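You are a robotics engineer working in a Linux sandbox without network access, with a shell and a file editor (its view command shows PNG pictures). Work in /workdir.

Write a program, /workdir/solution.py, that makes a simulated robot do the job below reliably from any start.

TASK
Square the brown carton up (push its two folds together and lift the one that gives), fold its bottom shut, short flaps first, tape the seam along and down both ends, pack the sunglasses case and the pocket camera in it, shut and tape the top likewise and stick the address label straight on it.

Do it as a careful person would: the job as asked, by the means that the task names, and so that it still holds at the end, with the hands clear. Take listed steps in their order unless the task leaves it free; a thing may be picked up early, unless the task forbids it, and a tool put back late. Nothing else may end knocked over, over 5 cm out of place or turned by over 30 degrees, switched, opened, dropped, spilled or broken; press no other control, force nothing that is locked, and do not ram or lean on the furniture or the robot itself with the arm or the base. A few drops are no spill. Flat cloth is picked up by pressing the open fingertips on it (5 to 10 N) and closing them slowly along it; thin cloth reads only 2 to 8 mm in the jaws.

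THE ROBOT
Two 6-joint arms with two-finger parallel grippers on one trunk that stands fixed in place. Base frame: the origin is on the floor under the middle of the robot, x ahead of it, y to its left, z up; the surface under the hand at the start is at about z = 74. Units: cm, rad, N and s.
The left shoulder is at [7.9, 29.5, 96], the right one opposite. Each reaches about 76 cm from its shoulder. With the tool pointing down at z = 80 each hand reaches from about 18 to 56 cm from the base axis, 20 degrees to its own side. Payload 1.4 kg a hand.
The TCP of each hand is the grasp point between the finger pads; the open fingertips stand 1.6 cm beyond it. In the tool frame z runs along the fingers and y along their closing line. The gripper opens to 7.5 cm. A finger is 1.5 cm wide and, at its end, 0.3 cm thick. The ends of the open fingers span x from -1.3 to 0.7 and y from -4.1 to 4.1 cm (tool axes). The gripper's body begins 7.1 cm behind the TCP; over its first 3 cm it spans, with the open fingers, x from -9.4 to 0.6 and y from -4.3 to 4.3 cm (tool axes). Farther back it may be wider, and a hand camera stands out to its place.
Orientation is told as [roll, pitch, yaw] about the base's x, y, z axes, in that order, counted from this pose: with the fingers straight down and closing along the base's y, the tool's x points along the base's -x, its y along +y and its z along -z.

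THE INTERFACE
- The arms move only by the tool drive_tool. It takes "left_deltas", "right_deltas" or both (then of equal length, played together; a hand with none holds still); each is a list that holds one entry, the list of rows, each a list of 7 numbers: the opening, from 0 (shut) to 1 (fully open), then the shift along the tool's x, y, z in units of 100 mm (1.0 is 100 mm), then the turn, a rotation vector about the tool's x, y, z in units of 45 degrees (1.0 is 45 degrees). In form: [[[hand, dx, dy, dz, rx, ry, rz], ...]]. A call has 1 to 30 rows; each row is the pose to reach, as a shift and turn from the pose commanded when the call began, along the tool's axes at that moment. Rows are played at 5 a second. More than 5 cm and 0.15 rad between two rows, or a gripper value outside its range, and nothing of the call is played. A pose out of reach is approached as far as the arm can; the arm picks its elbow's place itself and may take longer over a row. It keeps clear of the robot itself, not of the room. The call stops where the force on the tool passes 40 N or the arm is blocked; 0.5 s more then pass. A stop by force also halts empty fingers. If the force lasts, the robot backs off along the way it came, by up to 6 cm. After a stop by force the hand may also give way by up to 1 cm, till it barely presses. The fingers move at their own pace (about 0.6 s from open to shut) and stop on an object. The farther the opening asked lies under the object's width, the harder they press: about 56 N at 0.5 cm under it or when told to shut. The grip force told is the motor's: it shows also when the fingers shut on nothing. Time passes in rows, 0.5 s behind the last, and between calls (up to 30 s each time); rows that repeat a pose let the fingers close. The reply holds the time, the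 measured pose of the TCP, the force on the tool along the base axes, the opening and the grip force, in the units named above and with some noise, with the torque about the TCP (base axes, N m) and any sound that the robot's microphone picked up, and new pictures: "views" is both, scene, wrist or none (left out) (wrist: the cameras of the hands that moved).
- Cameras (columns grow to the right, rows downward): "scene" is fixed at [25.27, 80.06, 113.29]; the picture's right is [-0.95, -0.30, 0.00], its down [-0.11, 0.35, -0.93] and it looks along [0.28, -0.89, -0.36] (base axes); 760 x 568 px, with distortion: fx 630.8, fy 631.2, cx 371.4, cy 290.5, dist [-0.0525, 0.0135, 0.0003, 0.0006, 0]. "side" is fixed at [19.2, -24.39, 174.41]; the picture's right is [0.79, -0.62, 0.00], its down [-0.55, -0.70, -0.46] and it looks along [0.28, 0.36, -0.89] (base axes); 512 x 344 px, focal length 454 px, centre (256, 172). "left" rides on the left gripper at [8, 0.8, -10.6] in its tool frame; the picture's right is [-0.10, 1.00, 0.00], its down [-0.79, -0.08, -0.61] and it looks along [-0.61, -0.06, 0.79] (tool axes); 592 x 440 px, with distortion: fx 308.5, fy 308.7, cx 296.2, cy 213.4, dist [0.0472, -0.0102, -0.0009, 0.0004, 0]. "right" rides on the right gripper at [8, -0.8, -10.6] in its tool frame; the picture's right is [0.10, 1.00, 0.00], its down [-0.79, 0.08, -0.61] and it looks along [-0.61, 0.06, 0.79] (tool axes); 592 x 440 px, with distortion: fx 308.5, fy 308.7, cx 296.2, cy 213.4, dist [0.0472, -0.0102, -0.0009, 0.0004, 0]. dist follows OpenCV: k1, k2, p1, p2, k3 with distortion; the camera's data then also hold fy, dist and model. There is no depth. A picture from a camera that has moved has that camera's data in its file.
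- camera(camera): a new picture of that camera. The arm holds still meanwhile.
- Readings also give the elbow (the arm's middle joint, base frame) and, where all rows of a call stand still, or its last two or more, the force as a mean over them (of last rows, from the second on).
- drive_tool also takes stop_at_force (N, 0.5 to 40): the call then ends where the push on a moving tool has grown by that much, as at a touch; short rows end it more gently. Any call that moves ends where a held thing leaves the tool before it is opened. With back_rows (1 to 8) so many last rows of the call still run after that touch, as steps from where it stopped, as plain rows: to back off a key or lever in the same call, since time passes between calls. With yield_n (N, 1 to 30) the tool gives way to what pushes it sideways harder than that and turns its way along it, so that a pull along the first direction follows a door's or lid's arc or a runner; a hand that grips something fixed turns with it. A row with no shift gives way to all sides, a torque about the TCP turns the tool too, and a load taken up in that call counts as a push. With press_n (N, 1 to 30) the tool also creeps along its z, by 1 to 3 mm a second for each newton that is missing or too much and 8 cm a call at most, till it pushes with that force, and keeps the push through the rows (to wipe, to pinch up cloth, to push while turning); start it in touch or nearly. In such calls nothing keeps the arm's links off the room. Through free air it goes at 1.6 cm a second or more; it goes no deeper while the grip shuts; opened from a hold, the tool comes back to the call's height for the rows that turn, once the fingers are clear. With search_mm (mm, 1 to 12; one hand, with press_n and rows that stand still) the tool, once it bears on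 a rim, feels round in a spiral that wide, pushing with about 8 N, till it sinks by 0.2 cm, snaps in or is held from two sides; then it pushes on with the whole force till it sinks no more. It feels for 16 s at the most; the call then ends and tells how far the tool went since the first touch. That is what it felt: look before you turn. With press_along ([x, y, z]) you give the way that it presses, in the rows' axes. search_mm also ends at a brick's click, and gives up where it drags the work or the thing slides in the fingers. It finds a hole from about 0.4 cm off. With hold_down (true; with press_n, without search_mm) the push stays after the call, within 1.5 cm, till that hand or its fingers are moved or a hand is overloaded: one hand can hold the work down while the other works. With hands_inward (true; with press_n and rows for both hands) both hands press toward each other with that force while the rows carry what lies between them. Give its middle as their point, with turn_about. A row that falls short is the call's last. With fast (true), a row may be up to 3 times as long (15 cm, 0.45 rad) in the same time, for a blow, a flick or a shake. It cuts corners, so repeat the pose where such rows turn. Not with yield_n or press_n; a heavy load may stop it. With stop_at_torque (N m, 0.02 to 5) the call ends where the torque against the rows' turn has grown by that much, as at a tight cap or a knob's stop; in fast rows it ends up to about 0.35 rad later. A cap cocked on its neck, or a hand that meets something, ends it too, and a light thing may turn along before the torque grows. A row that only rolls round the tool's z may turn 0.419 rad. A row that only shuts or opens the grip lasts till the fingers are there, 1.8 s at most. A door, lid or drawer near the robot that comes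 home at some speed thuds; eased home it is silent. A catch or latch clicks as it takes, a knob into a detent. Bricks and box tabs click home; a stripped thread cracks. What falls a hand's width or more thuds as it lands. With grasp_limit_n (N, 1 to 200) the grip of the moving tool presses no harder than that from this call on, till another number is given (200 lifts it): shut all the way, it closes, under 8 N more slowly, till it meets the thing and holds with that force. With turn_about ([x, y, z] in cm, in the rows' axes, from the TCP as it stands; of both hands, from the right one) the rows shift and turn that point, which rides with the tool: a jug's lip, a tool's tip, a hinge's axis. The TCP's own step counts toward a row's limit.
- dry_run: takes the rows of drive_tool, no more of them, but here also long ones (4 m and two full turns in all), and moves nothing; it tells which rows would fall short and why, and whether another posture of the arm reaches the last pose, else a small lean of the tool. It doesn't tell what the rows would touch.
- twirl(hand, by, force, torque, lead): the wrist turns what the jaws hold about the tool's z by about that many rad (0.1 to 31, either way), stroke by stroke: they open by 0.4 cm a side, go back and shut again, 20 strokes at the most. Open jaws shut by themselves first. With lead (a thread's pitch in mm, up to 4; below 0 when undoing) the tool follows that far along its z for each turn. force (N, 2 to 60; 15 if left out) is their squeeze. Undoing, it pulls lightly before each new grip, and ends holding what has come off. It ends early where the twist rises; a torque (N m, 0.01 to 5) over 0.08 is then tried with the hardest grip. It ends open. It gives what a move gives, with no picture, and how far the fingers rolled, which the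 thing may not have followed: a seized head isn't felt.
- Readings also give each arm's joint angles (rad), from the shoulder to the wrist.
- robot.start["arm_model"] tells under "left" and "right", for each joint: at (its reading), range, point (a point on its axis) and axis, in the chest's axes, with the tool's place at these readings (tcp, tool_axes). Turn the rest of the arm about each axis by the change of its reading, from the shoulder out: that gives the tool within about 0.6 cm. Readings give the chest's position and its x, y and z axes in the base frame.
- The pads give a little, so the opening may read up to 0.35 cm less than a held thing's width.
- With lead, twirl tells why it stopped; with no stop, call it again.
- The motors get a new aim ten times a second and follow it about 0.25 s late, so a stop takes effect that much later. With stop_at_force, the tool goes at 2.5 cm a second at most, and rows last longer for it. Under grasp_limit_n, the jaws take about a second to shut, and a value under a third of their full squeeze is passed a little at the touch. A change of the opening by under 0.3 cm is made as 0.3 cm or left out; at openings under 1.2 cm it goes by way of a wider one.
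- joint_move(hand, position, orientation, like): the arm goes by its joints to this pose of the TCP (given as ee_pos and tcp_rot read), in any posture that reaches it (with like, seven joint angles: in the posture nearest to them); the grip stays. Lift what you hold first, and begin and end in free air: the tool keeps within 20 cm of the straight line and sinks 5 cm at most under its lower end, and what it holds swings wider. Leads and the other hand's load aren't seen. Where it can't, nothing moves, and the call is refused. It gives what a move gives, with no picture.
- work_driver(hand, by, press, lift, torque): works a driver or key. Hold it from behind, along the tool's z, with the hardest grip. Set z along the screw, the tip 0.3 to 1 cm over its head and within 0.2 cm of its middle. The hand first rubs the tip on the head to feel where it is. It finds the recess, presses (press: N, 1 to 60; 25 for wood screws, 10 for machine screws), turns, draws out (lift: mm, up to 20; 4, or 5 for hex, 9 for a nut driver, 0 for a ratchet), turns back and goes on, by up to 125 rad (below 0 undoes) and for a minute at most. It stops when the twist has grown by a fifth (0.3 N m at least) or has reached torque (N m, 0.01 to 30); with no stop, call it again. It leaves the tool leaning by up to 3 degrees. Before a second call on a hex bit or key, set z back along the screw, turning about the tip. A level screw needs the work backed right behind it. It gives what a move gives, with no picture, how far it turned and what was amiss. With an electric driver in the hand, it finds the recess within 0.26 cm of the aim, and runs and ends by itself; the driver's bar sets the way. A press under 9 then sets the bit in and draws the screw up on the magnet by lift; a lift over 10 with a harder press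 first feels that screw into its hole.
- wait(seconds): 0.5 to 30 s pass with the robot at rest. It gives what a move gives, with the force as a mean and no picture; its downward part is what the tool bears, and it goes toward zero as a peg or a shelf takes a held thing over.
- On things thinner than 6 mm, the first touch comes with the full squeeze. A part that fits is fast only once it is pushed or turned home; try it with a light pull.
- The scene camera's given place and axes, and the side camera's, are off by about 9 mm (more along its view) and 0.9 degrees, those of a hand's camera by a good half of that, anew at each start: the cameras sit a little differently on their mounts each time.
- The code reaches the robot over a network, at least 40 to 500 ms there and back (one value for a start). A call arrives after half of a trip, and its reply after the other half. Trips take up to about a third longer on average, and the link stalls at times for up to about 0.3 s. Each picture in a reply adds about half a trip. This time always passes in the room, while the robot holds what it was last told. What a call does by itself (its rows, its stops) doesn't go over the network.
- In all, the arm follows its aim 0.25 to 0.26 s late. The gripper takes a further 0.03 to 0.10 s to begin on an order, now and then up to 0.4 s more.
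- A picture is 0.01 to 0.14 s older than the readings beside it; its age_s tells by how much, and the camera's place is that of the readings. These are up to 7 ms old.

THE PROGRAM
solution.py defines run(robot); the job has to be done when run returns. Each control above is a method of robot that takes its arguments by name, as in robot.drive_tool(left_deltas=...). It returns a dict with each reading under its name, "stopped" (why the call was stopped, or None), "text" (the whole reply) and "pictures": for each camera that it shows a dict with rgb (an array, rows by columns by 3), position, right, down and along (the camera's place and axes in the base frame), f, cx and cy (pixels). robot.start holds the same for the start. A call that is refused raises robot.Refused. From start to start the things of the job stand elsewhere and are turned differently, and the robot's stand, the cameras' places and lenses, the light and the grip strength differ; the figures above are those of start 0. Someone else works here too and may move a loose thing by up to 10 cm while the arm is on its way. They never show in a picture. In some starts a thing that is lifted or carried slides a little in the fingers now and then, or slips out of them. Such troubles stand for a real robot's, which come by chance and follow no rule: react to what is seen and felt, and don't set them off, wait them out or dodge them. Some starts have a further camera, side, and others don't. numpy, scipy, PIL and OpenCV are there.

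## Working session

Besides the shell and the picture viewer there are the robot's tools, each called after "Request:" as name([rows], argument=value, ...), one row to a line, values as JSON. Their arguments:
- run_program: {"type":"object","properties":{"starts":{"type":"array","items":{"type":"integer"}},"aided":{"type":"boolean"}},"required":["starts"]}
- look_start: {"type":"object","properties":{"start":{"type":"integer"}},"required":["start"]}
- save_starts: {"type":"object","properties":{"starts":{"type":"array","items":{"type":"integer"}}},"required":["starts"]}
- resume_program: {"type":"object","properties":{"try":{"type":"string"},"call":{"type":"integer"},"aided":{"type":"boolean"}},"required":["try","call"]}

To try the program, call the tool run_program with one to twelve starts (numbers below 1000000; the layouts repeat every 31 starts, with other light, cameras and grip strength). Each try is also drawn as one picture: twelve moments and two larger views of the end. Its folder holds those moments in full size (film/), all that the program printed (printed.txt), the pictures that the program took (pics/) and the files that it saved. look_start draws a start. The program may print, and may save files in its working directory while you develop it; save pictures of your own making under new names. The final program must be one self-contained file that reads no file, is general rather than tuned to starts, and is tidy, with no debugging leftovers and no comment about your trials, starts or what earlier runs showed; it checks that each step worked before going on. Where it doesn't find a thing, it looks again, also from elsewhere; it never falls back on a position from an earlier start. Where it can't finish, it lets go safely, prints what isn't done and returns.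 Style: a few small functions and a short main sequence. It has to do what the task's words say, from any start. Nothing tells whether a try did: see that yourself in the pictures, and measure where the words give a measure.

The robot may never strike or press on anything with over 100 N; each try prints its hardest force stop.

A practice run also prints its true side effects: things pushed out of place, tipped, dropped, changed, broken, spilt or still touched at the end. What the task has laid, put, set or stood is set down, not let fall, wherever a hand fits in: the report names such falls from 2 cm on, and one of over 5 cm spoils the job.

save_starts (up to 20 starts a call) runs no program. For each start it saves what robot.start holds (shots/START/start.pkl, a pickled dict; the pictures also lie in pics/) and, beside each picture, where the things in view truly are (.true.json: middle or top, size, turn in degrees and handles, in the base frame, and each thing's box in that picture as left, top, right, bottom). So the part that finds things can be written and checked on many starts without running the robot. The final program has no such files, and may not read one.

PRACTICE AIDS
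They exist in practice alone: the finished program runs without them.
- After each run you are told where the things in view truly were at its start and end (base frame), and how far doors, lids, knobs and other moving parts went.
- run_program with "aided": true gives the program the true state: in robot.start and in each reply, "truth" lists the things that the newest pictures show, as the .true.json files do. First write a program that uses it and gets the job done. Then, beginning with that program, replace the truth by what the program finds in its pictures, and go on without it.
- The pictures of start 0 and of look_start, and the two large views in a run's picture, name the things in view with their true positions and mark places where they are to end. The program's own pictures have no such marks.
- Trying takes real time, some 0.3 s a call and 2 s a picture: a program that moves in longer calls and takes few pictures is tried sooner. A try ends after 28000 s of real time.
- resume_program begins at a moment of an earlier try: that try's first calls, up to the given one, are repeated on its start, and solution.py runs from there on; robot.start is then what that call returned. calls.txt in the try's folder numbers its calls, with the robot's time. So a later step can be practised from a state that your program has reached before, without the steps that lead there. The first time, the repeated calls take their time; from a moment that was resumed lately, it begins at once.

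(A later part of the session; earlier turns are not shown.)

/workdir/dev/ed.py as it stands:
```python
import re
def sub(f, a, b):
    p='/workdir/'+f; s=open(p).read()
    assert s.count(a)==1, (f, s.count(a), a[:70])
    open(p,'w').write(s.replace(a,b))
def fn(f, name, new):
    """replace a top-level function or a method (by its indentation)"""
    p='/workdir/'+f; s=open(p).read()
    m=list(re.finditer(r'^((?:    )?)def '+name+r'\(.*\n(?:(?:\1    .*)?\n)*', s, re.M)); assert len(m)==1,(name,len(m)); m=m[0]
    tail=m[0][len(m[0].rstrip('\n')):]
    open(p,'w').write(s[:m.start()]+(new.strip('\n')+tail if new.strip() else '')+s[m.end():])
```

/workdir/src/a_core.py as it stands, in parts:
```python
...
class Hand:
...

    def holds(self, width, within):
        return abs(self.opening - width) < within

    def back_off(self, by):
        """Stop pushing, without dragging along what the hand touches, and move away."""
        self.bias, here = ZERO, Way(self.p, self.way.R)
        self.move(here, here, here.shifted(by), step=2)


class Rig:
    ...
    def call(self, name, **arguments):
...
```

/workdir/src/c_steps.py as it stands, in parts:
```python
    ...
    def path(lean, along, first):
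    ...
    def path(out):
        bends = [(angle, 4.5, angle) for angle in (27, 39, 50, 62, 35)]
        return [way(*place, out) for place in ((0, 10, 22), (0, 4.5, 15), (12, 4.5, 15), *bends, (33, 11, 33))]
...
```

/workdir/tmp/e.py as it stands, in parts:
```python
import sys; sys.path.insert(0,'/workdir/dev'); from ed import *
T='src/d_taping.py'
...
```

```bash
cd /workdir && cat src/b0_things.py src/b3_job.py src/d_taping.py
```

```text
# ---------------------------------------------------------------- the things

LONG, SHORT, HIGH, FLAP, BOARD = 20.0, 14.0, 10.1, 7.0, 0.35    # the carton
CARTON = vec(SHORT / 2 + BOARD, LONG / 2 + BOARD, HIGH / 2 + BOARD)
CARTON_SLACK = (4, 6, 6, 6, 6)    # degrees that its walls and flaps may stand otherwise than expected
TRAY_TOP, TRAY, GUN_BOARD = TABLE + 1.2, vec(16.5, 8.5, 0.6), vec(16.5, 7.5, 0.6)
LABEL_LENGTH, LABEL_WIDTH, LABEL_HEIGHT = 11.4, 7.6, TRAY_TOP + 7.5
SIZES = {"case": vec(5.2, 14, 3.8), "camera": vec(5.6, 9.6, 3.4), "label": vec(LABEL_LENGTH, LABEL_WIDTH, 0.2)}
ROLL, ROLLER, HANDLE = vec(4.1, 1.0, 0), vec(14.2, -5.1, 0), vec(-6, -1.7, -0.8)    # on the tape gun
ROLLER_RADIUS, GUN_HEIGHT, GUN_WEIGHT = 1.15, TRAY_TOP + 2.9, 4.9
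TAPING_YAW = -42.0


# ---------------------------------------------------------------- finding the things

def viewing_way(point, azimuth, slant, distance, roll=0.0):
    """A pose that has a point in the free half of the hand's picture."""
    sight = tool(azimuth, slant, roll)
    R = sight @ turn(Y, 17)
    return Way(point - distance * sight[:, 2] + R @ vec(-8, 0, 12.2), R, WIDE)


def safe_to_look(job, hand, way):
    """Whether a hand can go to a way, well over the things on the table and away from the robot itself."""
    q, margin = hand.joints(way)
    if margin < 9 or q[2] > 116:
        return False
    balls = hand.balls(way)
    return ((balls[:, 2] - balls[:, 3]).min() > 92 and balls[:, 0].max() < 56 and clearance(balls, SHOULDERS) > 2
            and clearance(balls, job.carton_space()) > 2 and gap_between(balls, hand.other.balls(rest_way(hand.other, 15))) > 6)


def varied_viewpoints(job, hand, point, count):
    """Poses to see a point from that differ as much as they can in every joint, in the order of the wrist's roll."""
    options = itertools.product(range(-180, 180, 20), (20, 35, 50, 62), (36, 46), (-90, -45, 0, 45, 90))
    ways = [way for way in (viewing_way(point, *option) for option in options) if safe_to_look(job, hand, way)]
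    angles = np.array([hand.joints(way)[0] for way in ways])
    scaled, chosen = angles / angles.std(0), [0]
    while len(chosen) < count:
        chosen.append(np.linalg.norm(scaled[:, None] - scaled[chosen], axis=2).min(1).argmax())
    return [ways[k] for k in sorted(chosen, key=lambda k: angles[k, 5])]


def next_viewpoint(job, hands, point, views):
    """The handiest hand and pose to see a point from, well away from where the views were taken."""
    options = itertools.product(range(-120, 121, 15), (20, 32, 44, 56), (36, 44, 52), (0, -45, 45))
    for (aside, *more), hand in itertools.product(sorted(options, key=lambda option: abs(option - vec(0, 30, 44, 0)) @ (1, 2, 2, 0.7)), hands):
        way = viewing_way(point, heading(point - shoulder(hand.side)) + aside, *more)
        if all(norm(way.p - view.reading.at(*FINGERTIP)) > 9 for view in views[-3:]) and safe_to_look(job, hand, way):
            return hand, way
    return hands[0], rest_way(hands[0], -10)


def view_from(job, hand, way):
    job.rig.travel({hand: way, hand.other: rest_way(hand.other, 15)}, must_arrive=False)
    return take_views(job.rig, [hand])


def take_views(rig, hands):
    rig.call("wait", seconds=0.6)
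    return [hand.look() for hand in hands]


def calibrate(rig, views, flat):
    """Work out the arms' errors from views of the flat carton. Tells where it lies and how well each view agrees."""
    def sighting(view):
        """The carton's edges in one view, wherever the arm's errors have put them."""
        rough = search(tube_parts, flat, [view], 7, range(-12, 13, 3))[0]

        def scene(numbers):
            return tube_parts(rough.child(nudge(numbers)))
        return view.edges(scene(fit(scene, np.zeros(6), (2, 2, 1, 3, 3, 3), [view])[0]), 3)

    def scene(numbers):
        for view in views:
            view.camera = view.hand.camera(view.reading, numbers[3:].reshape(2, -1)[int(view.hand.side < 0)])
        return corners_of(tube_parts(level(*numbers[:2], TABLE, numbers[2])))

    def misses(numbers):
        corners = scene(numbers)
        return np.concatenate([found.misses(view, corners) for found, view in zip(edges, views)])
    spread = np.r_[10, 10, 20, ERROR_SPREAD, ERROR_SPREAD] / 4    # edge points share their errors, so they count for less
    numbers = guess = np.r_[flat.p[:2], flat.yaw, np.zeros(len(spread) - 3)]
    edges = [sighting(view) for view in views]
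    for scale in (20, 6, 2, 0.7, 0.7):
        numbers = solve(misses, numbers, guess, spread, scale, rounds=1)
        corners, flat = scene(numbers), level(*numbers[:2], TABLE, numbers[2])
        if scale <= 2:
            edges = [view.edges(tube_parts(flat), 3 + scale) for view in views]
    for hand, errors in zip(rig.hands, numbers[3:].reshape(2, -1)):
        hand.errors = errors
    return flat, vec(*(found.agreeing(view, corners) for found, view in zip(edges, views)))



def table_edge(views):
    """How far ahead of the robot the pale table begins."""
    xs = np.arange(14, 42, 0.5)
    rows = [np.linspace((x, -15, TABLE), (x, 40, TABLE), 100) for x in xs]
    pale, in_sight = np.transpose([sum(view.share("white", row) for view in views) for row in rows])
    shares = pale / (in_sight + 20)
    return xs[(shares[3:] - shares[:-3]).argmax()] + 0.75


class Job:
    """The robot, and what it knows of the things on the table."""

    def __init__(self, robot):
        self.rig = Rig(robot)
        self.carton = self.gun = self.gun_home = self.gun_board = self.tray = self.feeder = self.leaflet = self.edge = self.spot = self.tape_spot = None
        self.loose = {}    # what still lies on the tray
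        self.opened = 2.0    # the angle between the carton's walls
        self.flaps = np.zeros(4)    # how far the left, right, far and near flap are folded in
        self.carton_seen_at = None    # after how many moves

    def carton_space(self):
        """A block that holds the carton and its flaps."""
        if self.carton is None:
            return []
        top = self.carton.p[2] + (FLAP * cosd(self.flaps.min()) if self.carton.p[2] > TABLE else SHORT * sind(self.opened) + 1)
        return [(level(*self.carton.p[:2], TABLE, self.carton.yaw), vec(13, 13, top - TABLE))]

    def blocks(self, but=None):
        """What the hands have to keep clear of."""
        blocks = [*self.boards(), (self.leaflet, vec(5, 26, 15)),
                  (self.feeder.moved(2.9, 0, -3.8), vec(5.4, 5.9, 3.75)), (self.feeder.moved(-2.85, 0, -0.15), vec(0.35, 4.8, 0.1))]
        blocks += [(frame, SIZES[name] / 2) for name, frame in self.loose.items() if name != but]
        blocks += [(Frame(self.gun.at(*ROLL), turn(Z, angle)), vec(4.9, 2.7, 2.9)) for angle in (0, 60, 120)]
        return blocks + [(self.gun.moved(-9.3, -1.7), vec(6, 1.1, 1.7)), (self.gun.moved(11, -3.5), vec(4.3, 2.8, 2.9))]

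    def boards(self):
        return [(self.tray, TRAY), (self.gun_board, GUN_BOARD)]

    def room_around(self, spot, half):
        """How far a rectangle on the table is from the tray and the tape gun's board."""
        grid = itertools.product(np.linspace(-half[0], half[0], 7), np.linspace(-half[1], half[1], 9), TRAY[2:])
        return clearance(np.pad(spot.p + np.array(list(grid)) @ spot.R.T, ((0, 0), (0, 1))), self.boards())

    def is_free(self, spot, from_edge, from_tray):
        """Whether the carton can stand on a spot."""
        return spot.p[0] >= self.edge + from_edge and self.room_around(spot, CARTON) > from_tray

    def free_spot(self, x, yaw):
        """The place nearest to the robot's middle where the carton can stand."""
        return easiest([(level(x, y, TABLE, yaw),) for y in np.arange(0, 20, 0.5)], lambda spot: self.is_free(spot, 0, 2.5))[0]

    def find(self, what, model, guess, hands, enough=0.62, **options):
        """Look for a thing from one place after another, till it is plain or two looks agree. Two hands look first from where they rest."""
        views, aim = [], guess
        for _ in range(7):
            views += view_from(self, *next_viewpoint(self, hands, aim.p, views)) if views or len(hands) == 1 else take_views(self.rig, hands)
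            frame, shape, share = locate(model, guess, views[-3:], **options)
            self.seen(what, frame, shape, share, views[-3:], model)
            if share > enough or share > 0.45 and aim is not guess and frame.near(aim, 0.7, 4):
                self.rig.travel({hand: rest_way(hand) for hand in self.rig.hands})
                return frame, shape, views[-3:]
            aim = frame if share > 0.35 else guess
        raise Trouble(f"the {what} was not found")

    def find_lying(self, angles, foot=FLAP):
        """Where the carton lies, and how far it is open: about one of the angles."""
        if self.carton_seen_at != self.rig.moves:
            self.carton, (self.opened,), _ = self.find("lying carton", functools.partial(tube_parts, foot=foot), level(*self.carton.p[:2], TABLE, self.carton.yaw),
                                                       self.rig.hands, shapes=[(angle,) for angle in angles], slack=(3,))
            self.carton_seen_at = self.rig.moves
        return self.carton

    def find_upright(self):
        """Where the carton stands. A flap that plainly stands otherwise than expected is noted."""
        if self.carton_seen_at != self.rig.moves:
            self.carton, shape, views = self.find("carton", carton_parts, self.carton, self.rig.hands, shapes=[(0, *self.flaps)], slack=CARTON_SLACK)
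            self.carton_seen_at = self.rig.moves
            for k in range(4):
                angles = (shape[k + 1], 0, 28, 53, 86)
                scores = [sum(view.agreement(carton_parts(self.carton, *shape[:k + 1], angle, *shape[k + 2:]), ZERO[None])[0] for view in views) for angle in angles]
                if max(scores) > scores[0] + 7:
                    self.flaps[k] = angles[np.argmax(scores)]
                    self.note("FLAP", k, vec(*scores))
        return self.carton

    def find_gun(self):
        self.gun = self.find("tape gun", gun_parts, self.gun, [self.rig.left], 0.75)[0]
        return self.gun

    def find_loose(self, name):
        self.loose[name] = self.find(name, MODELS[name], self.loose[name], [self.rig.right])[0]
        return self.loose[name]

    def expect_unmoved(self, hand, what, frame):
        """A last look at a thing, from the hand that is about to take it."""
        views = [hand.look()]
        now, _, share = locate(MODELS[what], frame, views)
        self.seen(what, now, (), share, views, MODELS[what])
        expect(share < 0.5 or now.near(frame, 1.5, 10), f"the {what} has been moved")

    def find_hanging_label(self, hand, guess):
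        def label(numbers):
            return guess.moved(BENDS_AT).child(nudge(numbers)).moved(-BENDS_AT)
        views = take_views(self.rig, [hand])
        numbers, shares = fit(lambda numbers: label_parts(label(numbers), BENDS_AT), np.zeros(6), (0.6, 0.6, 0.4, 8, 8, 8), views, (20, 14, 8, 5, 3))
        self.seen("hanging", label(numbers), numbers, shares[0], views, lambda frame, *_: label_parts(frame, BENDS_AT))
        expect(shares[0] > 0.25, "the label is not in the jaws")
        return label(numbers)


def get_to_know_arms(job):
    """Find the flat carton and use it to work out the arms' errors. Tells the views that were taken of it."""
    rig = job.rig
    rig.travel({hand: above(hand, hand.way, 103) for hand in rig.hands})
    for swing in (-40, -25, -55):
        rig.travel({hand: rest_way(hand, swing) for hand in rig.hands})
        flat = search(tube_parts, level(45, 20, TABLE, 0), take_views(rig, rig.hands), 18, range(-40, 41, 5))[0]
        views = [view for hand in rig.hands for way in varied_viewpoints(job, hand, flat.at(0, -SHORT / 2), 9) for view in view_from(job, hand, way)]
        job.carton, shares = calibrate(rig, views, flat)
        job.note("calibrated", (shares * 100).round(), *(hand.errors for hand in rig.hands))
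        if np.median(shares) > 0.6:
            return views
    raise Trouble("the flat carton was not found")


def survey(job):
    job.edge = table_edge(get_to_know_arms(job))
    job.gun = job.find("tape gun", gun_parts, level(45, 41, GUN_HEIGHT, 0), [job.rig.left], 0.75, span=16)[0]
    job.gun_board = job.gun.moved(0.7, 0, TABLE + TRAY[2] - GUN_HEIGHT)
    job.tray = job.find("tray", tray_parts, level(48, -23, TABLE + TRAY[2], 0), [job.rig.right], 0.5, span=20, turns=range(0, 360, 10))[0]
    job.loose = on_tray(job.tray)
    job.feeder = job.loose["label"]
    job.leaflet = level(max(60, job.carton.p[0] + 15) + 5, job.carton.p[1] - SHORT / 2, TABLE, 0)
    job.spot, job.tape_spot = job.free_spot(max(36, job.edge + 8.5), 0), job.free_spot(max(38.5, job.edge + 10.5), TAPING_YAW)


# ---------------------------------------------------------------- the tape gun

GUN_AXES = DOWN @ turn(Z, 180)    # in the hand that tapes with it
ROLLER_IN_HAND = GUN_AXES.T @ (ROLLER - HANDLE)
ON_TOP, ON_WALL = -6.5 * Z, 5.5 * Y    # the roller's push


def handle_grip(gun, lean=None):
    """The grip for taping, or with a lean the one turned the other way round, for shifting the gun."""
    R = gun.R @ (GUN_AXES if lean is None else tool(0, lean))
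    return Way(gun.at(*HANDLE) + R @ FINGERTIP, R, 0)


def grip_gun(job, grip):
    hand = job.rig.left
    approach(job, {hand: grip.shifted(7 * Z).jaws(5.5)}, 98)
    job.expect_unmoved(hand, "tape gun", job.gun)
    hand.move(grip.jaws(5.5), step=2, hold=1)
    expect(norm(hand.miss()) < 1.2, "the fingers did not get round the tape gun's handle")
    hand.set_jaws(0, grasp_limit_n=200)
    job.note("gun gripped")
    expect(hand.holds(2.2, 0.4), "the tape gun is not in the jaws")
    hand.work_with(load=GUN_WEIGHT, load_at=grip.R.T @ (job.gun.at(1.2) - grip.p) + FINGERTIP)


def release_gun(job, grip):
    hand = job.rig.left
    hand.settle(grip.shifted(0.8 * Z))
    hand.work_with()
    hand.move(grip, step=1, hold=1)
    hand.set_jaws(5.5)
    hand.move(hand.way.shifted(7 * Z))
    job.note("gun released")
    withdraw(job, hand)


def shift_gun(job, goal):
    hand, gun = job.rig.left, job.gun
    lean, = easiest([(10,), (20,), (30,), (40,)], lambda lean: hand.ease([handle_grip(gun, lean), handle_grip(goal, lean)]))
    grip_gun(job, handle_grip(gun, lean))
    hand.move(*(handle_grip(place, lean).shifted(1.2 * Z) for place in (gun, goal)), step=2)
    job.gun = goal
    release_gun(job, handle_grip(goal, lean))
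    expect(job.find_gun().near(goal, 2.5, 10), "the tape gun did not get to its place")


def turn_gun(job):
    """Turn the gun on its board so that the hand can take it for taping."""
    def place(angle, nearer):
        R = turn(Z, angle)
        return Frame(vec(*job.gun_board.at(3.4 - nearer, 1)[:2], GUN_HEIGHT) - R @ ROLL, R)
    options = itertools.product((-55, -62, -70), (6, 9, 12, 3))
    gun = job.find_gun()
    job.gun_home = job.gun_home or gun
    shift_gun(job, place(*easiest(options, lambda *option: job.rig.left.ease([handle_grip(place(*option))], [DECK]))))


def return_gun(job):
    job.find_gun()
    shift_gun(job, job.gun_home)


def gun_way(box, along, height, slope, push=ZERO):
    """The roller's middle over the seam, with the handle leading at a slope. Heights count from the shut flaps."""
    forward, up = vec(0, -cosd(slope), -sind(slope)), vec(0, -sind(slope), cosd(slope))
    R = box.R @ np.column_stack([forward, up, -X]) @ GUN_AXES
    return Way(box.at(0, along, height + 0.45), R, 0, box.R @ push)


def gun_ready(box):
    return gun_way(box, 14, 7, 38)


@contextlib.contextmanager
def holding_gun(job):
    """The left hand has the gun ready beyond the carton, and lays it back whatever happens."""
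    hand, grip = job.rig.left, handle_grip(job.find_gun())
    grip_gun(job, grip)
    try:
        hand.move(grip.shifted(10 * Z), step=2)
        hand.work_with(ROLLER_IN_HAND, hand.load, hand.load_at)
        job.rig.travel({hand: gun_ready(job.carton.moved(-8))})
        yield
    finally:
        if hand.holds(2.2, 0.8) or MOCK:
            beside = gun_ready(job.carton.moved(-8))
            hand.back_off((beside.p - hand.p) * Z)
            hand.move(beside)
            hand.work_with(FINGERTIP, hand.load, hand.load_at)
            job.rig.travel({hand: grip.shifted(10 * Z)})
            release_gun(job, grip)
        hand.work_with()


def line_up(job):
    """See where the seam runs, and how far the gun has sagged sideways in the jaws. Tells whether the flaps are shut."""
    def gun(numbers):
        return Frame(hand.tcp, hand.R @ GUN_AXES).child(nudge(numbers)).moved(*-HANDLE)
    hand = job.rig.left
    hand.settle(gun_ready(job.carton))
    view = look_along_seam(job)
    numbers, (share,) = fit(lambda numbers: tape_parts(gun(numbers)), vec(0, -1, 0, 0, 2, 0), (0.5, 0.5, 0.5, 1, 3, 1), [view], (16, 12, 8, 5, 3))
    job.seen("tape", gun(numbers), (), share, [view], tape_parts)
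    expect(share > 0.4, "the tape gun has slid in the jaws")
    sag = (gun(numbers).at(*ROLLER) - hand.p) @ hand.R[:, 2]
    hand.work_with(hand.point + sag * Z, hand.load, hand.load_at)
    job.note("sag", sag, numbers)
    return job.flaps[2:].min() > 82


def roll(hand, box, along, height, slope, push=ZERO):
    """Move the roller, and tell how far along the seam and how high it has got."""
    hand.move(gun_way(box, along, height, slope, push), step=1.2, hold=1, steer=0.5)
    hand.rig.job.note("roll", along, height, slope, box.local(hand.p) - 0.45 * Z)
    return box.local(hand.p)[1:] - (0, 0.45)


def roll_up_wall(hand, box):
    """Start a strip on the near wall and carry it over the edge. Tells where on the top it has got to, and whether it stuck."""
    wall = -LONG / 2 - BOARD - ROLLER_RADIUS
    hand.move(gun_way(box, 0, 4, 60), gun_way(box, wall - 2, 3.5, 80))
    hand.settle(gun_way(box, wall - 2, -4.5, 80))
    hand.rig.heard = ""
    for height in (-4.5, -4.5, -2.5):
        wall, _ = roll(hand, box, wall, height, 80, ON_WALL)
    stuck = hand.rig.has_heard("rip")
    roll(hand, box, wall, -1, 80, 0.8 * ON_WALL)
    roll(hand, box, wall, 2.4, 80)
    hand.settle(gun_way(box, wall + 2.2, 2.4, 77))
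    return wall + 2.2, stuck


def roll_along_top(hand, box, start, slope):
    """Lay tape from a start, over the far edge and down that wall. Tells whether it was heard to come off the roll all the way."""
    _, top = roll(hand, box, start, ROLLER_RADIUS, slope, ON_TOP)
    expect(abs(top - ROLLER_RADIUS) < 1.2, "the roller did not land on the flaps")
    stuck = []
    for along in np.linspace(start, 7, int((7 - start) / 2.7) + 1)[1:]:
        _, last = roll(hand, box, along, top, np.interp(along, (start, 7), (slope, 40)), ON_TOP)
        stuck.append(hand.rig.has_heard("rip"))
    for along in range(8, 16):
        wall, height = roll(hand, box, along, top, 38, ON_TOP)
        if height < last - 0.6 or MOCK and along == 11:
            return roll_down_and_cut(hand, box, wall, last - ROLLER_RADIUS) and all(stuck)
    raise Trouble("the tape gun did not find the carton's far edge")


def roll_down_and_cut(hand, box, wall, top):
    roll(hand, box, wall + 0.3, top - 1.2, 33)
    wall, _ = roll(hand, box, wall, top - 1.5, 30, -0.8 * ON_WALL)
    hand.rig.heard = ""
    for down in (3, 4.8):
        wall, _ = roll(hand, box, wall, top - down, 30, -ON_WALL)
    stuck = hand.rig.has_heard("rip")
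    for slope in (30, 40, 48, 54, 60):
        roll(hand, box, wall, top - 4.8, slope, -0.35 * ON_WALL)
        if hand.rig.has_heard("snap"):
            break
    hand.move(gun_way(box, wall + 2.5, top - 4, 45), gun_way(box, wall + 2.5, 9, 45), step=2)
    return stuck


def pin_carton(job, way, stages):
    hand = job.rig.right
    hand.settle(way.shifted((stages[0][0] + 4) * Z), tries=2)
    for height, force in stages:
        hand.move(way.shifted(height * Z).pushing(-force * Z), step=1.2, hold=1, steer=0.7)
    job.note("pinned")


def tack_flaps(job):
    """Hold both long flaps shut at the near end, a finger on each, and tape their far half."""
    hand, box = job.rig.left, job.carton
    spread = np.clip(SHORT * (1 - sind(job.flaps[2:].min())) + 2, 5.6, WIDE)
    pin_carton(job, Way(box.at(0, -7, 0.45), box.R @ tool(90, 45), spread), ((2.5, 8), (0.7, 13), (0.2, 18)))
    hand.settle(gun_way(box, -1, 3, 45))
    roll_along_top(hand, box, -1, 45)
    hand.other.back_off(7 * Z)


def lay_strip(job):
    """Pin the carton down beside the seam and lay one strip from wall to wall."""
    hand, box = job.rig.left, job.carton
    pin_carton(job, Way(box.at(5.7, 0, 0.45), box.R @ tool(135, 55, -75), 0), ((0, 6), (0, 15), (0, 23)))
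    start, stuck = roll_up_wall(hand, box)
    stuck &= roll_along_top(hand, box, start, 75)
    hand.other.back_off(4 * Z)
    withdraw(job, hand.other)
    expect(stuck, "the tape did not stick all the way")


def tape_seam(job):
    job.find_upright()
    with holding_gun(job):
        if not line_up(job):
            tack_flaps(job)
            expect(line_up(job), "the tape did not hold the flaps")
        lay_strip(job)
    look_along_seam(job)
    withdraw(job, job.rig.right)
    expect(job.flaps[2:].min() > 82, "the tape did not hold the flaps")
    job.flaps[:] = 90
```

```bash
cd /workdir && python3 - <<'E'
import sys; sys.path.insert(0,'/workdir/dev')
from ed import *
sub('src/a_core.py','''    def holds(self, width, within):
        return abs(self.opening - width) < within
''','''    def holds(self, width, within):
        """Whether the jaws come to rest on something of this width."""
        before = np.inf
        while self.opening < before - 0.05:
            before = self.opening
            self.rig.call("wait", seconds=0.5)
        return abs(self.opening - width) < within
''')
E
grep -n "holds(" src/*; cat dev/x9.py; cat dev/harness.py; cat dev/o; cat dev/mk
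```

```text
src/a_core.py:316:    def holds(self, width, within):
src/c_steps.py:244:    expect(hand.holds(BOARD, 0.25), "the flap is not in the jaws")
src/c_steps.py:273:    expect(hand.holds(0.5, 0.4), "the flap is not in the jaws")
src/c_steps.py:332:    expect(hand.holds(0.5, 0.4), "the flap is not in the jaws")
src/d_taping.py:24:    expect(hand.holds(2.2, 0.4), "the tape gun is not in the jaws")
src/d_taping.py:87:        if hand.holds(2.2, 0.8) or MOCK:
src/e_packing.py:57:    expect(hand.holds(SIZES[name][0], 0.5), f"the {name} is not in the jaws")
STEPS = [(survey,), (square_up,), (stand_up, 'job.spot', 'FLAP'), (fold_short_flaps,), (drag_to, 'job.tape_spot'), (fold_long_flaps,), (turn_gun,), (tape_seam,),
         (turn_back,), (lay_on_side,), (stand_up, 'job.spot', '0.5'), (drag_to, 'packing_spot(job)'), (pack_both,), (drag_to, 'job.spot', '3'), (fold_short_flaps,),
         (drag_to, 'job.tape_spot'), (fold_long_flaps,), (tape_seam,), (return_gun,), (stick_label,), (check_label,)]
def experiment(job):
    while job.done < (UNTIL or len(STEPS)):
        f, *a = STEPS[job.done]; job.done += 1; a = [eval(x, globals(), dict(job=job)) for x in a]
        f(job, *a) if f in (pack_both, check_label) else attempt(job, f, *a)
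        job.note('== ' + f.__name__)

# ======== dev harness
import builtins, pickle, base64, traceback
np.set_printoptions(precision=1, suppress=True, linewidth=250)
RESUME = None
QUIET = ()
def print(*a, **k):
    s = ' '.join(' '.join(f'{x:.2f}'.rstrip('0').rstrip('.') if isinstance(x, float) else str(x) for x in a).split()).replace('[ ', '[')
    with open('out.txt', 'a') as f: builtins.print(s, file=f)
def enc(o):
    if isinstance(o, tuple) and hasattr(o, '_fields'): return ('@', type(o).__name__, [enc(x) for x in o])
    if isinstance(o, dict): return {k: enc(v) for k, v in o.items()}
    if isinstance(o, (list, tuple)): return type(o)(enc(x) for x in o)
    return o
def dec(o):
    if isinstance(o, tuple) and len(o) == 3 and isinstance(o[0], str) and o[0] == '@': return globals()[o[1]](*[dec(x) for x in o[2]])
    if isinstance(o, dict): return {k: dec(v) for k, v in o.items()}
    if isinstance(o, (list, tuple)): return type(o)(dec(x) for x in o)
    return o
_call = Rig.call
def call(self, name, **kw):
    r = _call(self, name, **kw); self.n += 1
    self.T.update({t['name']: t for t in r.get('truth') or []}); self.fresh = {t['name'] for t in r.get('truth') or []}
    if r.get('stopped') or 'out of reach' in r['text']: print(f'[{self.n}] STOP', r.get('stopped'), [l[:150] for l in r['text'].split('\n') if 'out of reach' in l])
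    if r.get('heard') and r['heard'] != 'rip': print(f'[{self.n}] heard', r['heard'])
    if 'left_ee_pos' in r: self.last = r
    if not MOCK:
        with open('replies.pkl', 'ab') as f: pickle.dump((self.n, {k: v for k, v in r.items() if k != 'pictures'}), f)
        job = self.job
        with open('state.pkl', 'ab') as f: pickle.dump((self.n, enc(dict(T=self.T, hands=[{k: v for k, v in vars(h).items() if k != 'rig'} for h in self.hands], job={k: v for k, v in vars(job).items() if k not in ('rig', 'pictures')}))), f)
    return r
Rig.call = call; Rig.n = 0; Rig.last = {}; Rig.fresh = (); Rig.T = {}; MOCK = False
def brief(T):
    c = T.get('brown carton'); o = []
    if c: o.append(f"C{c['centre']}y{c['yaw']:.0f}t{c['tilt']}".replace(' ', ''))
    for n, t in sorted(T.items()):
        if 'now' in t and abs(t['now']) > 0.5 and n.split()[2:] not in (['back', 'wall'], ['right', 'wall']): o.append(''.join(w[0] for w in n.split()[2:]) + f"={t['now']:.0f}")
    return ' '.join(o)
def note(self, tag, *a):
    g = self.rig
    if MOCK or tag in QUIET: return
    if tag == 'roll': return print(f'[{g.n}]', *a, gunerr(g), brief(g.T).split()[0], 'RIP' * ('rip' in (g.last.get('heard') or '')))
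    print(f'[{g.n}]', tag, *a, *[f"{h.name[0].upper()}{h.p}e{h.way.p - h.p}" + (f'w{h.opening}' if h.way.grip == 0 and h.opening > 0.05 else '') for h in g.hands if not (resting(h) or h.aside)], gunerr(g), brief(g.T), 'RIP' * ('rip' in (g.last.get('heard') or '')))
def gunerr(g):
    h = g.left
    if norm(h.point) < 10 or 'blue tape gun' not in g.fresh: return ''
    return f"g{np.array(g.T['blue tape gun']['centre']) - (h.p - h.R @ GUN_AXES @ ROLLER)}"
def wall(T, k): return np.array(T['brown carton' + k]['centre'])
NAMES = {'case': 'sunglasses case', 'camera': 'pocket camera', 'label': 'address label', 'tape gun': 'blue tape gun'}
def true_frame(T, what):
    if what in NAMES: t = T[NAMES[what]]; return level(*t['centre'], t['yaw'] + 90 * (what != 'tape gun'))
    if what == 'tray': return true_frame(T, 'case').moved(4.5)
    if what == 'lying carton': t = T['brown carton']; return level(*t['centre'], t['yaw'] + 90)
    if abs(wall(T, '')[2] - wall(T, ' back wall')[2]) > 7: return level(*(wall(T, '') + wall(T, ' back wall')) / 2, wrap(T['brown carton']['yaw'] + 90, 180))
    a, b = wall(T, ' left wall'), wall(T, ' right wall'); return level(*(a + b) / 2, wrap(heading(a - b) - 90, 180))
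class TrueJob(Job):
    note = note
    def __init__(s, robot):
        pic = dict(position=[0, 0, 0], right=X, down=Y, along=Z)
        fake = type('F', (), dict(start=dict(pictures=dict(left=pic, right=pic), **{n + k: v for n in ('left', 'right') for k, v in (('_ee_pos', [30, 0, 100]), ('_tcp_rot', [0, 0, 0]), ('_gripper_width', 7.5))})))
        Job.__init__(s, fake if RESUME else robot); s.rig.robot = robot; s.rig.job = s; s.rig.T = {t['name']: t for t in robot.start.get('truth') or []}; s.gauge = ZERO; s.done = 0
        if RESUME:
            s.rig.n, st = min(pickle.loads(base64.b64decode(RESUME)), key=lambda r: abs(r[0] - robot.start['clock']))[1]; st = dec(st); s.rig.T = {**st['T'], **s.rig.T}; vars(s).update(st['job'])
            for h, d in zip(s.rig.hands, st['hands']): vars(h).update(d)
    def seen(s, what, frame, numbers, share, views, model):
        try:
            t = true_frame(s.rig.T, what)
            if what == 'lying carton' and not s.gauge.any(): s.gauge = frame.p - t.p
            err = f'err{(frame.p - t.p - s.gauge)[:2]}{wrap(frame.yaw - t.yaw, 180):.0f}'
        except KeyError: err = ''
        if 'seen' not in QUIET or share < 0.6: print(f'[{s.rig.n}] seen', what, frame.p[:2], round(frame.yaw), np.round(numbers) if len(numbers) else '', f'q{share * 100:.0f}', err)
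        ims = []
        for v in views:
            P = model(frame, *numbers); E = v.edges(P, 3); im = v.rgb.copy()
            for p, w in zip(v.project(E.mix @ corners_of(P)), E.weight): cv2.circle(im, tuple(np.int32(np.clip(p, -999, 999) * 16).tolist()), 22, (0, 255, 0) if w > 0 else (255, 0, 0), -1, cv2.LINE_AA, 4)
            ims.append(im)
        with open('views.pkl', 'ab') as f: pickle.dump((s.rig.n, what, enc(frame), numbers, share, dict(s.rig.T), [dict(jpg=cv2.imencode('.png', v.rgb)[1], camera=enc(v.camera), focal=v.focal, centre=v.centre, grey=v.hand.grey) for v in views]), f)
        cv2.imwrite(f'seen_{s.rig.n:03}.jpg', np.hstack(ims)[:, :, ::-1])
    def where(s, name): return s.rig.T.get(NAMES[name], {}).get('centre', '')
    def lab(s):
        t = s.rig.T.get('address label'); return f"{t['centre']} y{t['yaw']} t{t['tilt']} {t.get('foot_top_z')}" if t else ''
    def snap(s, *names):
        for c in names: s.rig.call('camera', camera=c)
def run(robot):
    job = TrueJob(robot)
    try: experiment(job)
    except Exception: print(' | '.join(traceback.format_exc().split('\n')[-7:][::-1]))
def step(job, f, *a):
    f(job, *a); job.note('== ' + f.__name__)
#!/bin/bash
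# o [width] [run prefix] [grep pattern]
n=${2:-$(ls /workdir/runs | tail -1 | cut -c1-3)}
for d in /workdir/runs/$n*; do echo "# $(basename $d)"; grep -E "${3:-.}" $d/out.txt | sed 's/ bbf=90//; s/ fbf=90//; s/ lbf=90//; s/ rbf=90//; s/ lw=90//' | cut -c1-${1:-220}; done
#!/usr/bin/env python3
# mk exp.py [run_prefix call]  -> solution.py (dev build)
import sys,glob,pickle,base64
s=''.join(open(f).read() for f in sorted(glob.glob('/workdir/src/*.py')))+open('/workdir/dev/harness.py').read()
def stream(run,name):
    f=open(sorted(glob.glob(f'/workdir/runs/{run}*'))[-1]+'/'+name,'rb')
    while True:
        try: yield pickle.load(f)
        except EOFError: return
if len(sys.argv)>2:
    L=[(next(r['clock'] for k,r in stream(run,'replies.pkl') if k==int(n)),next(st for st in stream(run,'state.pkl') if st[0]==int(n))) for run,n in zip(sys.argv[2::2],sys.argv[3::2])]
    s=s.replace('RESUME = None','RESUME = '+repr(base64.b64encode(pickle.dumps(L)).decode()))
import os
s=s.replace('QUIET = ()','QUIET = '+repr(tuple(os.environ.get('Q','').split(',')))+'; UNTIL = '+os.environ.get('U','0'))
compile(s,'s','exec')
open('/workdir/solution.py','w').write(s+open('/workdir/dev/'+sys.argv[1]).read())
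```

```bash
cd /workdir && for s in 56 53 59 41; do dev/o 170 070_start$s '' | grep -v "calibrated" | awk '/fold_short/{exit} {print}' | grep -v crease | cut -c1-190; done | head -130
```

```text
# 070_start56
[62] seen tape gun [41.5 31.9] -8 q98 err[-1.7 0. ]0
[66] seen tray [47. -28.9] -179 q63 err[-0.9 -0.7]-0
[67] == survey C[42.3,9.9,74.2]y-91t0 lw=2
[70] seen lying carton [41.6 9.6] -2 [1.] q99 err[0. 0.]-1
[70] room -0.36 0.92 [-10. 2. 0.] 0 C[42.3,9.9,74.2]y-91t0 lw=2
[76] STOP None ["right hand out of reach, approached as far as the arm can: row 1 (row 1: the arm would meet the robot's body; short by 1.3 cm and 0.017 rad)"]
[82] seen lying carton [32. 11.6] -2 [2.] q89 err[-0.2 0.1]-1
[86] meet L[31.7 23.6 74.1]e[0.6 -0.3 0.3] R[30.6 -15.1 74.5]e[0.8 0.6 0. ] C[32.9,11.8,74.2]y-91t0 lw=2
[87] meet L[31.7 21.7 74.2]e[0.6 0.5 0.2] R[30.6 -13.6 74.5]e[0.8 0.2 -0. ] C[32.8,11.5,74.3]y-91t1 lw=2
[88] push 0 9 0.46 L[31.7 21.5 74.2]e[-0. 0.2 0. ] R[30.6 -13.3 74.7]e[-0.1 -0.3 -0.1] C[32.8,11.6,74.3]y-91t1 lw=2
[89] push 10 14 10.21 L[30.5 17.1 75.4]e[1.2 4.6 -1.2] R[31.8 -7.7 79.1]e[-1.2 -5.7 -2.7] C[32.6,8.9,74.2]y-89t0 lw=2
[95] seen lying carton [31.8 8.7] 0 [2.] q85 err[-0.1 0.1]-1
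[95] room -1.28 0.86 [0. 3. 0.] 0.03 C[32.6,8.9,74.2]y-89t0 lw=2
[106] seen lying carton [32.5 12. ] -1 [2.] q85 err[-0.1 0.1]-1
[109] meet L[32.1 24. 74.1]e[0.5 -0.2 0.3] R[31.4 -14.6 74.5]e[0.7 0.5 0. ] C[33.3,12.2,74.2]y-90t0 lw=2
[110] meet L[32. 22.1 74.1]e[0.6 0.5 0.2] R[31.4 -13.1 74.5]e[0.6 0.1 -0. ] C[33.3,12.0,74.3]y-90t1 lw=2
[111] push 0 9 0.38 L[32. 22. 74.2]e[-0. 0.2 -0. ] R[31.6 -12.9 74.6]e[-0.1 -0.2 -0.1] C[33.3,12.0,74.3]y-90t1 lw=2
[112] push 10 14 10.4 L[30.9 17.4 75.5]e[1.1 4.7 -1.4] R[32.3 -7.2 79. ]e[-0.9 -5.7 -2.6] C[33.0,9.4,74.2]y-89t0 lw=2
[118] seen lying carton [32.1 9.2] 0 [3.] q87 err[-0.2 0.1]-1
[118] room -0.75 1 [0. 2. 0.] 0 C[33.0,9.4,74.2]y-89t0 lw=2
[129] seen lying carton [32.9 11.4] -1 [2.] q81 err[-0.2 0.1]-1
[132] meet L[32.6 23.4 74.1]e[0.5 -0.3 0.3] R[31.8 -15.2 74.4]e[0.7 0.6 0.1] C[33.8,11.6,74.2]y-90t0 lw=2
[133] meet L[32.3 21.9 74.1]e[0.8 0.2 0.2] R[32.2 -13.4 74.5]e[0.3 -0.1 -0. ] C[33.8,11.7,74.2]y-90t0 lw=2
[134] push 0 9 0.36 L[32.3 21.7 74.2]e[-0. 0.1 -0. ] R[32.3 -13.2 74.6]e[-0.1 -0.2 -0.1] C[33.8,11.7,74.2]y-90t0 lw=2
[135] push 10 14 10.2 L[31.5 17.2 75.4]e[0.8 4.7 -1.3] R[32.9 -7.6 79. ]e[-0.7 -5.6 -2.6] C[33.5,9.2,74.2]y-89t0 lw=2
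[141] seen lying carton [32.6 9. ] 0 [2.] q84 err[-0.1 0.1]-1
[141] room -0.96 1 [0. 2. 0.] 0 C[33.5,9.2,74.2]y-89t0 lw=2
[152] seen lying carton [33.2 11.6] 0 [3.] q80 err[-0.2 0.1]-0
[155] meet L[32.7 23.5 74.1]e[0.6 -0.2 0.3] R[32.4 -15. 74.4]e[0.7 0.5 0. ] C[34.1,11.8,74.2]y-90t0 lw=2
[156] meet L[32.7 21.9 74.1]e[0.5 0.3 0.2] R[32.4 -13.3 74.5]e[0.6 -0. -0. ] C[34.1,11.8,74.2]y-89t0 lw=2
[157] push 0 9 0.45 L[32.8 21.8 74.2]e[-0. 0.2 -0. ] R[32.4 -13.1 74.6]e[-0. -0.3 -0.1] C[34.1,11.9,74.2]y-90t0 lw=2
[158] push 10 14 10.32 L[31.6 17.2 75.3]e[1.2 4.7 -1.2] R[33.1 -7.4 78.9]e[-0.7 -5.7 -2.6] C[33.6,8.7,74.2]y-89t0 lw=2
[164] seen lying carton [32.7 8.5] 0 [3.] q87 err[-0.1 0.1]-1
[164] room -1.46 0.91 [0. 3. 0.] 0 C[33.6,8.7,74.2]y-89t0 lw=2
[175] seen lying carton [33.3 11.7] 0 [3.] q79 err[-0.2 0.1]-1
[178] meet L[32.9 23.7 74.1]e[0.4 -0.2 0.3] R[32.5 -15. 74.4]e[0.7 0.6 0.1] C[34.2,11.9,74.2]y-89t0 lw=2
[179] meet L[33. 22. 74.2]e[0.4 0.4 0.2] R[32.8 -13.3 74.5]e[0.4 0. -0. ] C[34.2,11.8,74.2]y-89t0 lw=2
[180] push 0 9 0.4 L[33. 21.8 74.2]e[-0. 0.2 -0. ] R[32.9 -13.1 74.6]e[-0.2 -0.2 -0.1] C[34.2,11.8,74.2]y-89t0 lw=2
[181] push 10 14 10.29 L[32. 17.3 75.4]e[1. 4.7 -1.3] R[33.4 -7.4 78.9]e[-0.6 -5.7 -2.5] C[33.9,9.3,74.2]y-89t0 lw=2
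[187] seen lying carton [33. 9.1] 0 [3.] q84 err[-0.2 0.1]-1
[187] room -0.84 1 [0. 2. 0.] 0 C[33.9,9.3,74.2]y-89t0 lw=2
[198] seen lying carton [33.5 11. ] 0 [2.] q80 err[-0.2 0. ]-1
[201] meet L[32.9 22.9 74.1]e[0.6 -0.2 0.3] R[32.6 -15.8 74.4]e[0.9 0.6 0.1] C[34.4,11.2,74.2]y-89t0 lw=2
[202] meet L[32.9 21.2 74.2]e[0.6 0.4 0.2] R[32.9 -14.1 74.5]e[0.6 0.1 -0. ] C[34.5,11.0,74.2]y-89t0 lw=2
[203] push 0 9 0.41 L[32.9 21. 74.2]e[-0. 0.2 -0. ] R[32.9 -13.9 74.6]e[-0.1 -0.2 -0.1] C[34.7,11.0,74.2]y-90t0 lw=2
[204] push 10 14 0.72 L[32.9 20.9 74.2]e[-0. 0.3 -0. ] R[32.5 -13.7 76.1]e[0.4 -0.3 0.2] C[34.4,11.0,74.6]y-90t2 lw=2
[205] push 10 30 1.73 L[33.1 20.5 74.3]e[-0.2 0.7 -0.1] R[32.5 -13. 76.6]e[0.4 -0.9 -0.2] C[34.4,11.1,74.2]y-90t0 lw=9
[206] push 20 30 2.05 L[33.1 20.5 74.3]e[-0.2 0.7 -0.1] R[32.6 -12.4 79. ]e[0.3 -0.9 -0.4] C[34.4,11.1,74.2]y-90t0 lw=19
[207] push 28 19 1.77 L[33. 20.8 74.2]e[-0.1 0.4 -0.1] R[32.7 -12.1 80.5]e[0.1 -0.4 -0.2] C[34.4,11.1,74.2]y-90t0 lw=26
[208] push 40 11 2.12 L[32.9 21. 74.2]e[-0. 0.2 -0. ] R[32.8 -11.1 82.7]e[0.1 0.1 -0.1] C[34.4,11.0,74.2]y-90t0 lw=37
[209] push 52 7 2.97 L[32.9 21.1 74.2]e[0. 0.1 0. ] R[32.8 -9.5 84.6]e[0.1 0.5 -0.1] C[34.4,10.9,74.2]y-90t0 lw=48
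[215] seen lying carton [32.8 11.3] -2 [13.] q79 err[-0.2 0.1]-1
square_up: the carton did not open
[215] TROUBLE C[33.7,11.5,74.2]y-91t0 lw=12
[234] steep L[32.8 16. 74.9]e[0.2 0.7 -0.5] R[32.1 0.4 86.8]e[0.4 0.3 0.3] C[33.2,5.1,74.2]y-92t0 lw=110
[235] left gone L[33.2 26.4 88.8]e[0.1 0.3 0.2] R[32.1 0.5 86.8]e[0.4 0.2 0.3] C[33.2,5.1,74.2]y-92t0 lw=110
[237] pressed L[33.2 26.4 88.8]e[0.1 0.2 0.2] R[32.1 4.2 83.6]e[0.5 1.5 -0.5] C[33.2,4.8,74.2]y-92t0 lw=135
[238] released L[33.2 26.4 88.8]e[0.1 0.2 0.2] R[32.3 -1.3 87.4]e[0.1 0.2 0.1] C[32.8,3.8,74.2]y-92t0 lw=108
[244] seen lying carton [32. 3.7] -3 [92.] q82 err[-0.1 0.2]-1
[244] == square_up C[32.8,3.8,74.2]y-92t0 lw=92
[247] at flap R[22.9 4.3 88.3]e[0.1 0.3 0.2] C[32.8,3.8,74.2]y-92t0 lw=92
[248] pinched R[23.4 4.4 92.6]e[-0.4 0.2 -0.6]w0.31 C[31.0,4.1,75.0]y-94t7 bbf=-24 ftf=6 lw=89
[249] upright R[44. 0.4 98.1]e[-0.8 -0.4 -1. ]w0.31 C[31.7,1.6,85.9]y-90t79 bbf=-7 ftf=3 lw=85
[257] seen carton [36. 0.2] 0 [-8. -5. 0. -5. -3.] q86 err[0.1 -0.2]0
[257] == stand_up C[29.4,1.3,86.1]y-90t90 bbf=-4 btf=1 ftf=2 lw=85
[261] pinched right 28 R[34.4 9.4 95.5]e[0.2 -0.2 -0. ]w2.91 C[29.4,0.8,86.1]y-90t90 bbf=-4 btf=1 ftf=1 lbf=2 lw=85
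# 070_start53
[62] seen tape gun [37. 43.7] -2 q90 err[-0.7 0.4]0
[66] seen tray [37.8 -25.1] -156 q56 err[0.1 -0.4]-0
[67] == survey C[37.5,17.0,74.2]y-109t0 lw=2
[70] seen lying carton [37.5 16.9] -18 [2.] q90 err[0. 0.]1
[70] room 0.68 1 [0. 0. 0.] 9.11 C[37.5,17.0,74.2]y-109t0 lw=2
[73] STOP None ["right hand out of reach, approached as far as the arm can: row 5 (row 5: the arm would meet the robot's body; short by 0.4 cm and 0.0 rad)"]
[73] meet L[40.9 28. 74.6]e[0. 0. 0.] R[28.9 -8.5 75.3]e[0. 0. 0.] C[37.5,17.0,74.2]y-109t0 lw=2
[74] meet L[40.3 26.7 74.4]e[0.5 0.3 -0. ] R[30.4 -5.9 75.3]e[-0.7 -1. -0.8] C[37.3,16.5,74.2]y-108t0 lw=2
[80] seen lying carton [37. 16.2] -17 [1.] q91 err[-0.1 -0.1]-0
[80] room 0.8 1 [0. 0. 0.] 8.5 C[37.1,16.4,74.2]y-107t0 lw=2
[83] STOP None ["right hand out of reach, approached as far as the arm can: row 6 (row 6: the arm would meet the robot's body; short by 0.7 cm and 0.017 rad)"]
[83] meet L[40.3 27.5 74.4]e[0. 0. 0.] R[28.8 -9.2 75.2]e[0. 0. 0.] C[37.1,16.4,74.2]y-107t0 lw=2
[84] meet L[39.8 26.1 74.4]e[0.4 0.2 -0. ] R[30.7 -6.3 76. ]e[-1. -1.5 -1.5] C[36.9,15.8,74.2]y-107t0 lw=2
[90] seen lying carton [36.6 15.5] -16 [2.] q91 err[-0. -0.]0
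[90] room 0.92 1 [0. 0. 0.] 7.92 C[36.6,15.6,74.2]y-106t0 lw=2
[94] STOP None ["right hand out of reach, approached as far as the arm can: row 6 (row 6: the arm would meet the robot's body; short by 0.4 cm and 0.0 rad)"]
[94] meet L[39.6 26.8 74.4]e[0. 0. 0.] R[28.9 -10.3 75. ]e[0. 0. 0.] C[36.6,15.6,74.2]y-106t0 lw=2
[95] meet L[39.3 25.5 74.4]e[0.2 0.2 -0. ] R[30.4 -7.4 75.1]e[-0.6 -1.2 -0.6] C[36.5,15.2,74.2]y-106t0 lw=2
[101] seen lying carton [36.3 14.9] -16 [2.] q91 err[-0. 0.]0
[101] room 0.93 1 [0. 0. 0.] 7.87 C[36.3,15.0,74.2]y-106t0 lw=2
[104] STOP None ["right hand out of reach, approached as far as the arm can: row 5 (row 5: the arm would meet the robot's body; short by 0.3 cm and 0.0 rad)"]
[104] meet L[39.3 26.2 74.8]e[0. 0. 0.] R[28.7 -10.6 75.3]e[0. 0. 0.] C[36.3,15.0,74.2]y-106t0 lw=2
[105] meet L[38.6 24.8 74.4]e[0.6 0.3 -0. ] R[30. -8.1 75.3]e[-0.5 -1.1 -0.8] C[36.1,14.4,74.2]y-106t0 lw=2
[111] seen lying carton [36. 14.2] -15 [2.] q93 err[-0. 0.]0
[111] room 1 1 [0. 0. 0.] 0 C[36.0,14.3,74.2]y-105t0 lw=2
[114] STOP None ["right hand out of reach, approached as far as the arm can: row 5 (row 5: the arm would meet the robot's body; short by 0.4 cm and 0.0 rad)"]
[114] meet L[38.7 25.8 74.7]e[0. 0. 0.] R[28.9 -11.5 75.1]e[0. 0. 0.] C[36.0,14.3,74.2]y-105t0 lw=2
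[115] meet L[38. 24.1 74.4]e[0.7 0.4 -0. ] R[30.4 -8.5 75.8]e[-0.8 -1.5 -1.3] C[35.7,13.7,74.2]y-104t0 lw=2
[121] seen lying carton [35.5 13.3] -13 [2.] q95 err[0. -0.]1
[121] room 1 1 [0. 0. 0.] 0 C[35.5,13.5,74.2]y-104t0 lw=2
[125] STOP None ["right hand out of reach, approached as far as the arm can: row 6 (row 6: the arm would meet the robot's body; short by 0.6 cm and 0.0 rad)"]
[125] meet L[37.9 24.9 74.3]e[0. 0. 0.] R[28.7 -12.5 74.8]e[0. 0. 0.] C[35.5,13.5,74.2]y-104t0 lw=2
[126] meet L[37.6 23.5 74.4]e[0.4 0.2 -0. ] R[30.2 -9.7 75.3]e[-0.4 -1.3 -0.8] C[35.4,13.1,74.2]y-104t0 lw=2
[132] seen lying carton [35.3 12.8] -13 [2.] q95 err[-0. -0.1]0
square_up: the carton did not open
[132] TROUBLE C[35.3,13.0,74.2]y-103t0 lw=2
[132] room 1 1 [0. 0. 0.] 0 C[35.3,13.0,74.2]y-103t0 lw=2
[135] STOP None ["right hand out of reach, approached as far as the arm can: row 6 (row 6: the arm would meet the robot's body; short by 0.5 cm and 0.0 rad)"]
[135] meet L[37.5 24.4 74.4]e[0. 0. 0.] R[28.8 -13. 74.8]e[0. 0. 0.] C[35.3,13.0,74.2]y-103t0 lw=2
[136] meet L[37.3 23. 74.4]e[0.4 0.1 -0. ] R[30.2 -10.2 75.7]e[-0.4 -1.4 -1.2] C[35.2,12.6,74.2]y-103t0 lw=2
[142] seen lying carton [35.1 12.2] -12 [2.] q96 err[0. -0.1]1
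[142] room 0.4 1 [0. 1. 0.] 0 C[35.0,12.4,74.2]y-103t0 lw=2
[154] seen lying carton [35.3 12.7] -13 [2.] q95 err[0. -0.1]0
[157] STOP None ["right hand out of reach, approached as far as the arm can: row 6 (row 6: the arm would meet the robot's body; short by 0.4 cm and 0.0 rad)"]
[157] meet L[37.3 24.3 74.4]e[0. 0. 0.] R[28.8 -13.3 74.6]e[0. 0. 0.] C[35.3,12.9,74.2]y-103t0 lw=2
[158] meet L[37.2 23.2 74.4]e[0.5 -0.1 -0. ] R[29.6 -11.6 74.5]e[0.3 -0.1 -0. ] C[35.3,12.8,74.2]y-103t0 lw=2
[159] push 0 9 0.39 L[37.1 23.1 74.4]e[0.1 0.1 0. ] R[29.5 -11.3 74.6]e[0. -0.3 -0.1] C[35.3,12.8,74.2]y-103t0 lw=2
[160] push 10 14 0.75 L[37. 23. 74.4]e[0.2 0.2 -0. ] R[29.5 -11.1 76.2]e[0.1 -0.4 0.1] C[35.3,12.9,74.6]y-103t2 lw=3
[161] push 10 25 1.56 L[36.9 22.7 74.5]e[0.3 0.5 -0.1] R[29.7 -10.6 76.6]e[-0.1 -0.8 -0.2] C[35.3,12.9,74.2]y-103t0 lw=9
[162] push 20 25 1.84 L[36.9 22.7 74.5]e[0.3 0.5 -0.1] R[29.9 -10.1 79.1]e[-0.2 -0.7 -0.5] C[35.3,12.9,74.2]y-103t0 lw=19
[163] push 28 19 2.01 L[36.9 22.8 74.4]e[0.2 0.3 -0. ] R[30.2 -9.5 80.9]e[-0.3 -0.7 -0.6] C[35.4,12.9,74.2]y-103t0 lw=28
[164] push 40 11 2.51 L[37.1 23.1 74.4]e[0.1 0.1 -0. ] R[30.5 -8.2 83.3]e[-0.3 -0.4 -0.7] C[35.3,12.8,74.2]y-103t0 lw=40
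[165] push 52 7 3.91 L[37.1 23.2 74.4]e[0. 0. 0.] R[31.1 -5.9 85.6]e[-0.5 -0.7 -1.1] C[35.3,12.6,74.3]y-102t0 lw=55
[171] seen lying carton [34.8 12.3] -14 [16.] q88 err[-0. -0.1]0
[192] steep L[37.3 22.4 74.4]e[-0. -0.1 -0. ] R[33.6 7.2 87. ]e[-0.2 -0.4 0.2] C[34.4,12.6,74.4]y-105t1 fbf=1 ftf=1 lw=108
[193] left gone L[39.5 31.7 88.6]e[0.3 0.3 0.4] R[33.5 7.1 86.9]e[-0.1 -0.3 0.3] C[34.2,12.2,74.2]y-104t0 fbf=1 ftf=1 ltf=1 lw=109
[195] pressed L[39.5 31.7 88.6]e[0.2 0.4 0.4] R[34.3 10.7 83.6]e[0.3 0.9 -0.5] C[34.1,11.5,74.2]y-104t0 fbf=1 ftf=1 ltf=1 lw=135
[196] released L[39.5 31.7 88.6]e[0.2 0.4 0.4] R[33.2 5.2 87.4]e[-0.2 -0.2 0.1] C[33.4,10.1,74.2]y-104t0 fbf=1 ftf=1 ltf=1 lw=108
[202] seen lying carton [33.7 10. ] -14 [93.] q87 err[0.3 -0.1]-0
[202] == square_up C[33.4,10.2,74.2]y-104t0 fbf=1 ftf=1 ltf=1 lw=92
[205] at flap R[25.1 12.6 88.6]e[0. 0.3 -0.1] C[33.4,10.2,74.2]y-104t0 fbf=1 ftf=1 ltf=1 lw=92
[206] pinched R[25.6 12.3 92.2]e[-0.5 0.6 -0.2]w0.31 C[32.1,10.6,74.8]y-106t6 bbf=-25 fbf=1 ftf=6 ltf=1 lw=89
```

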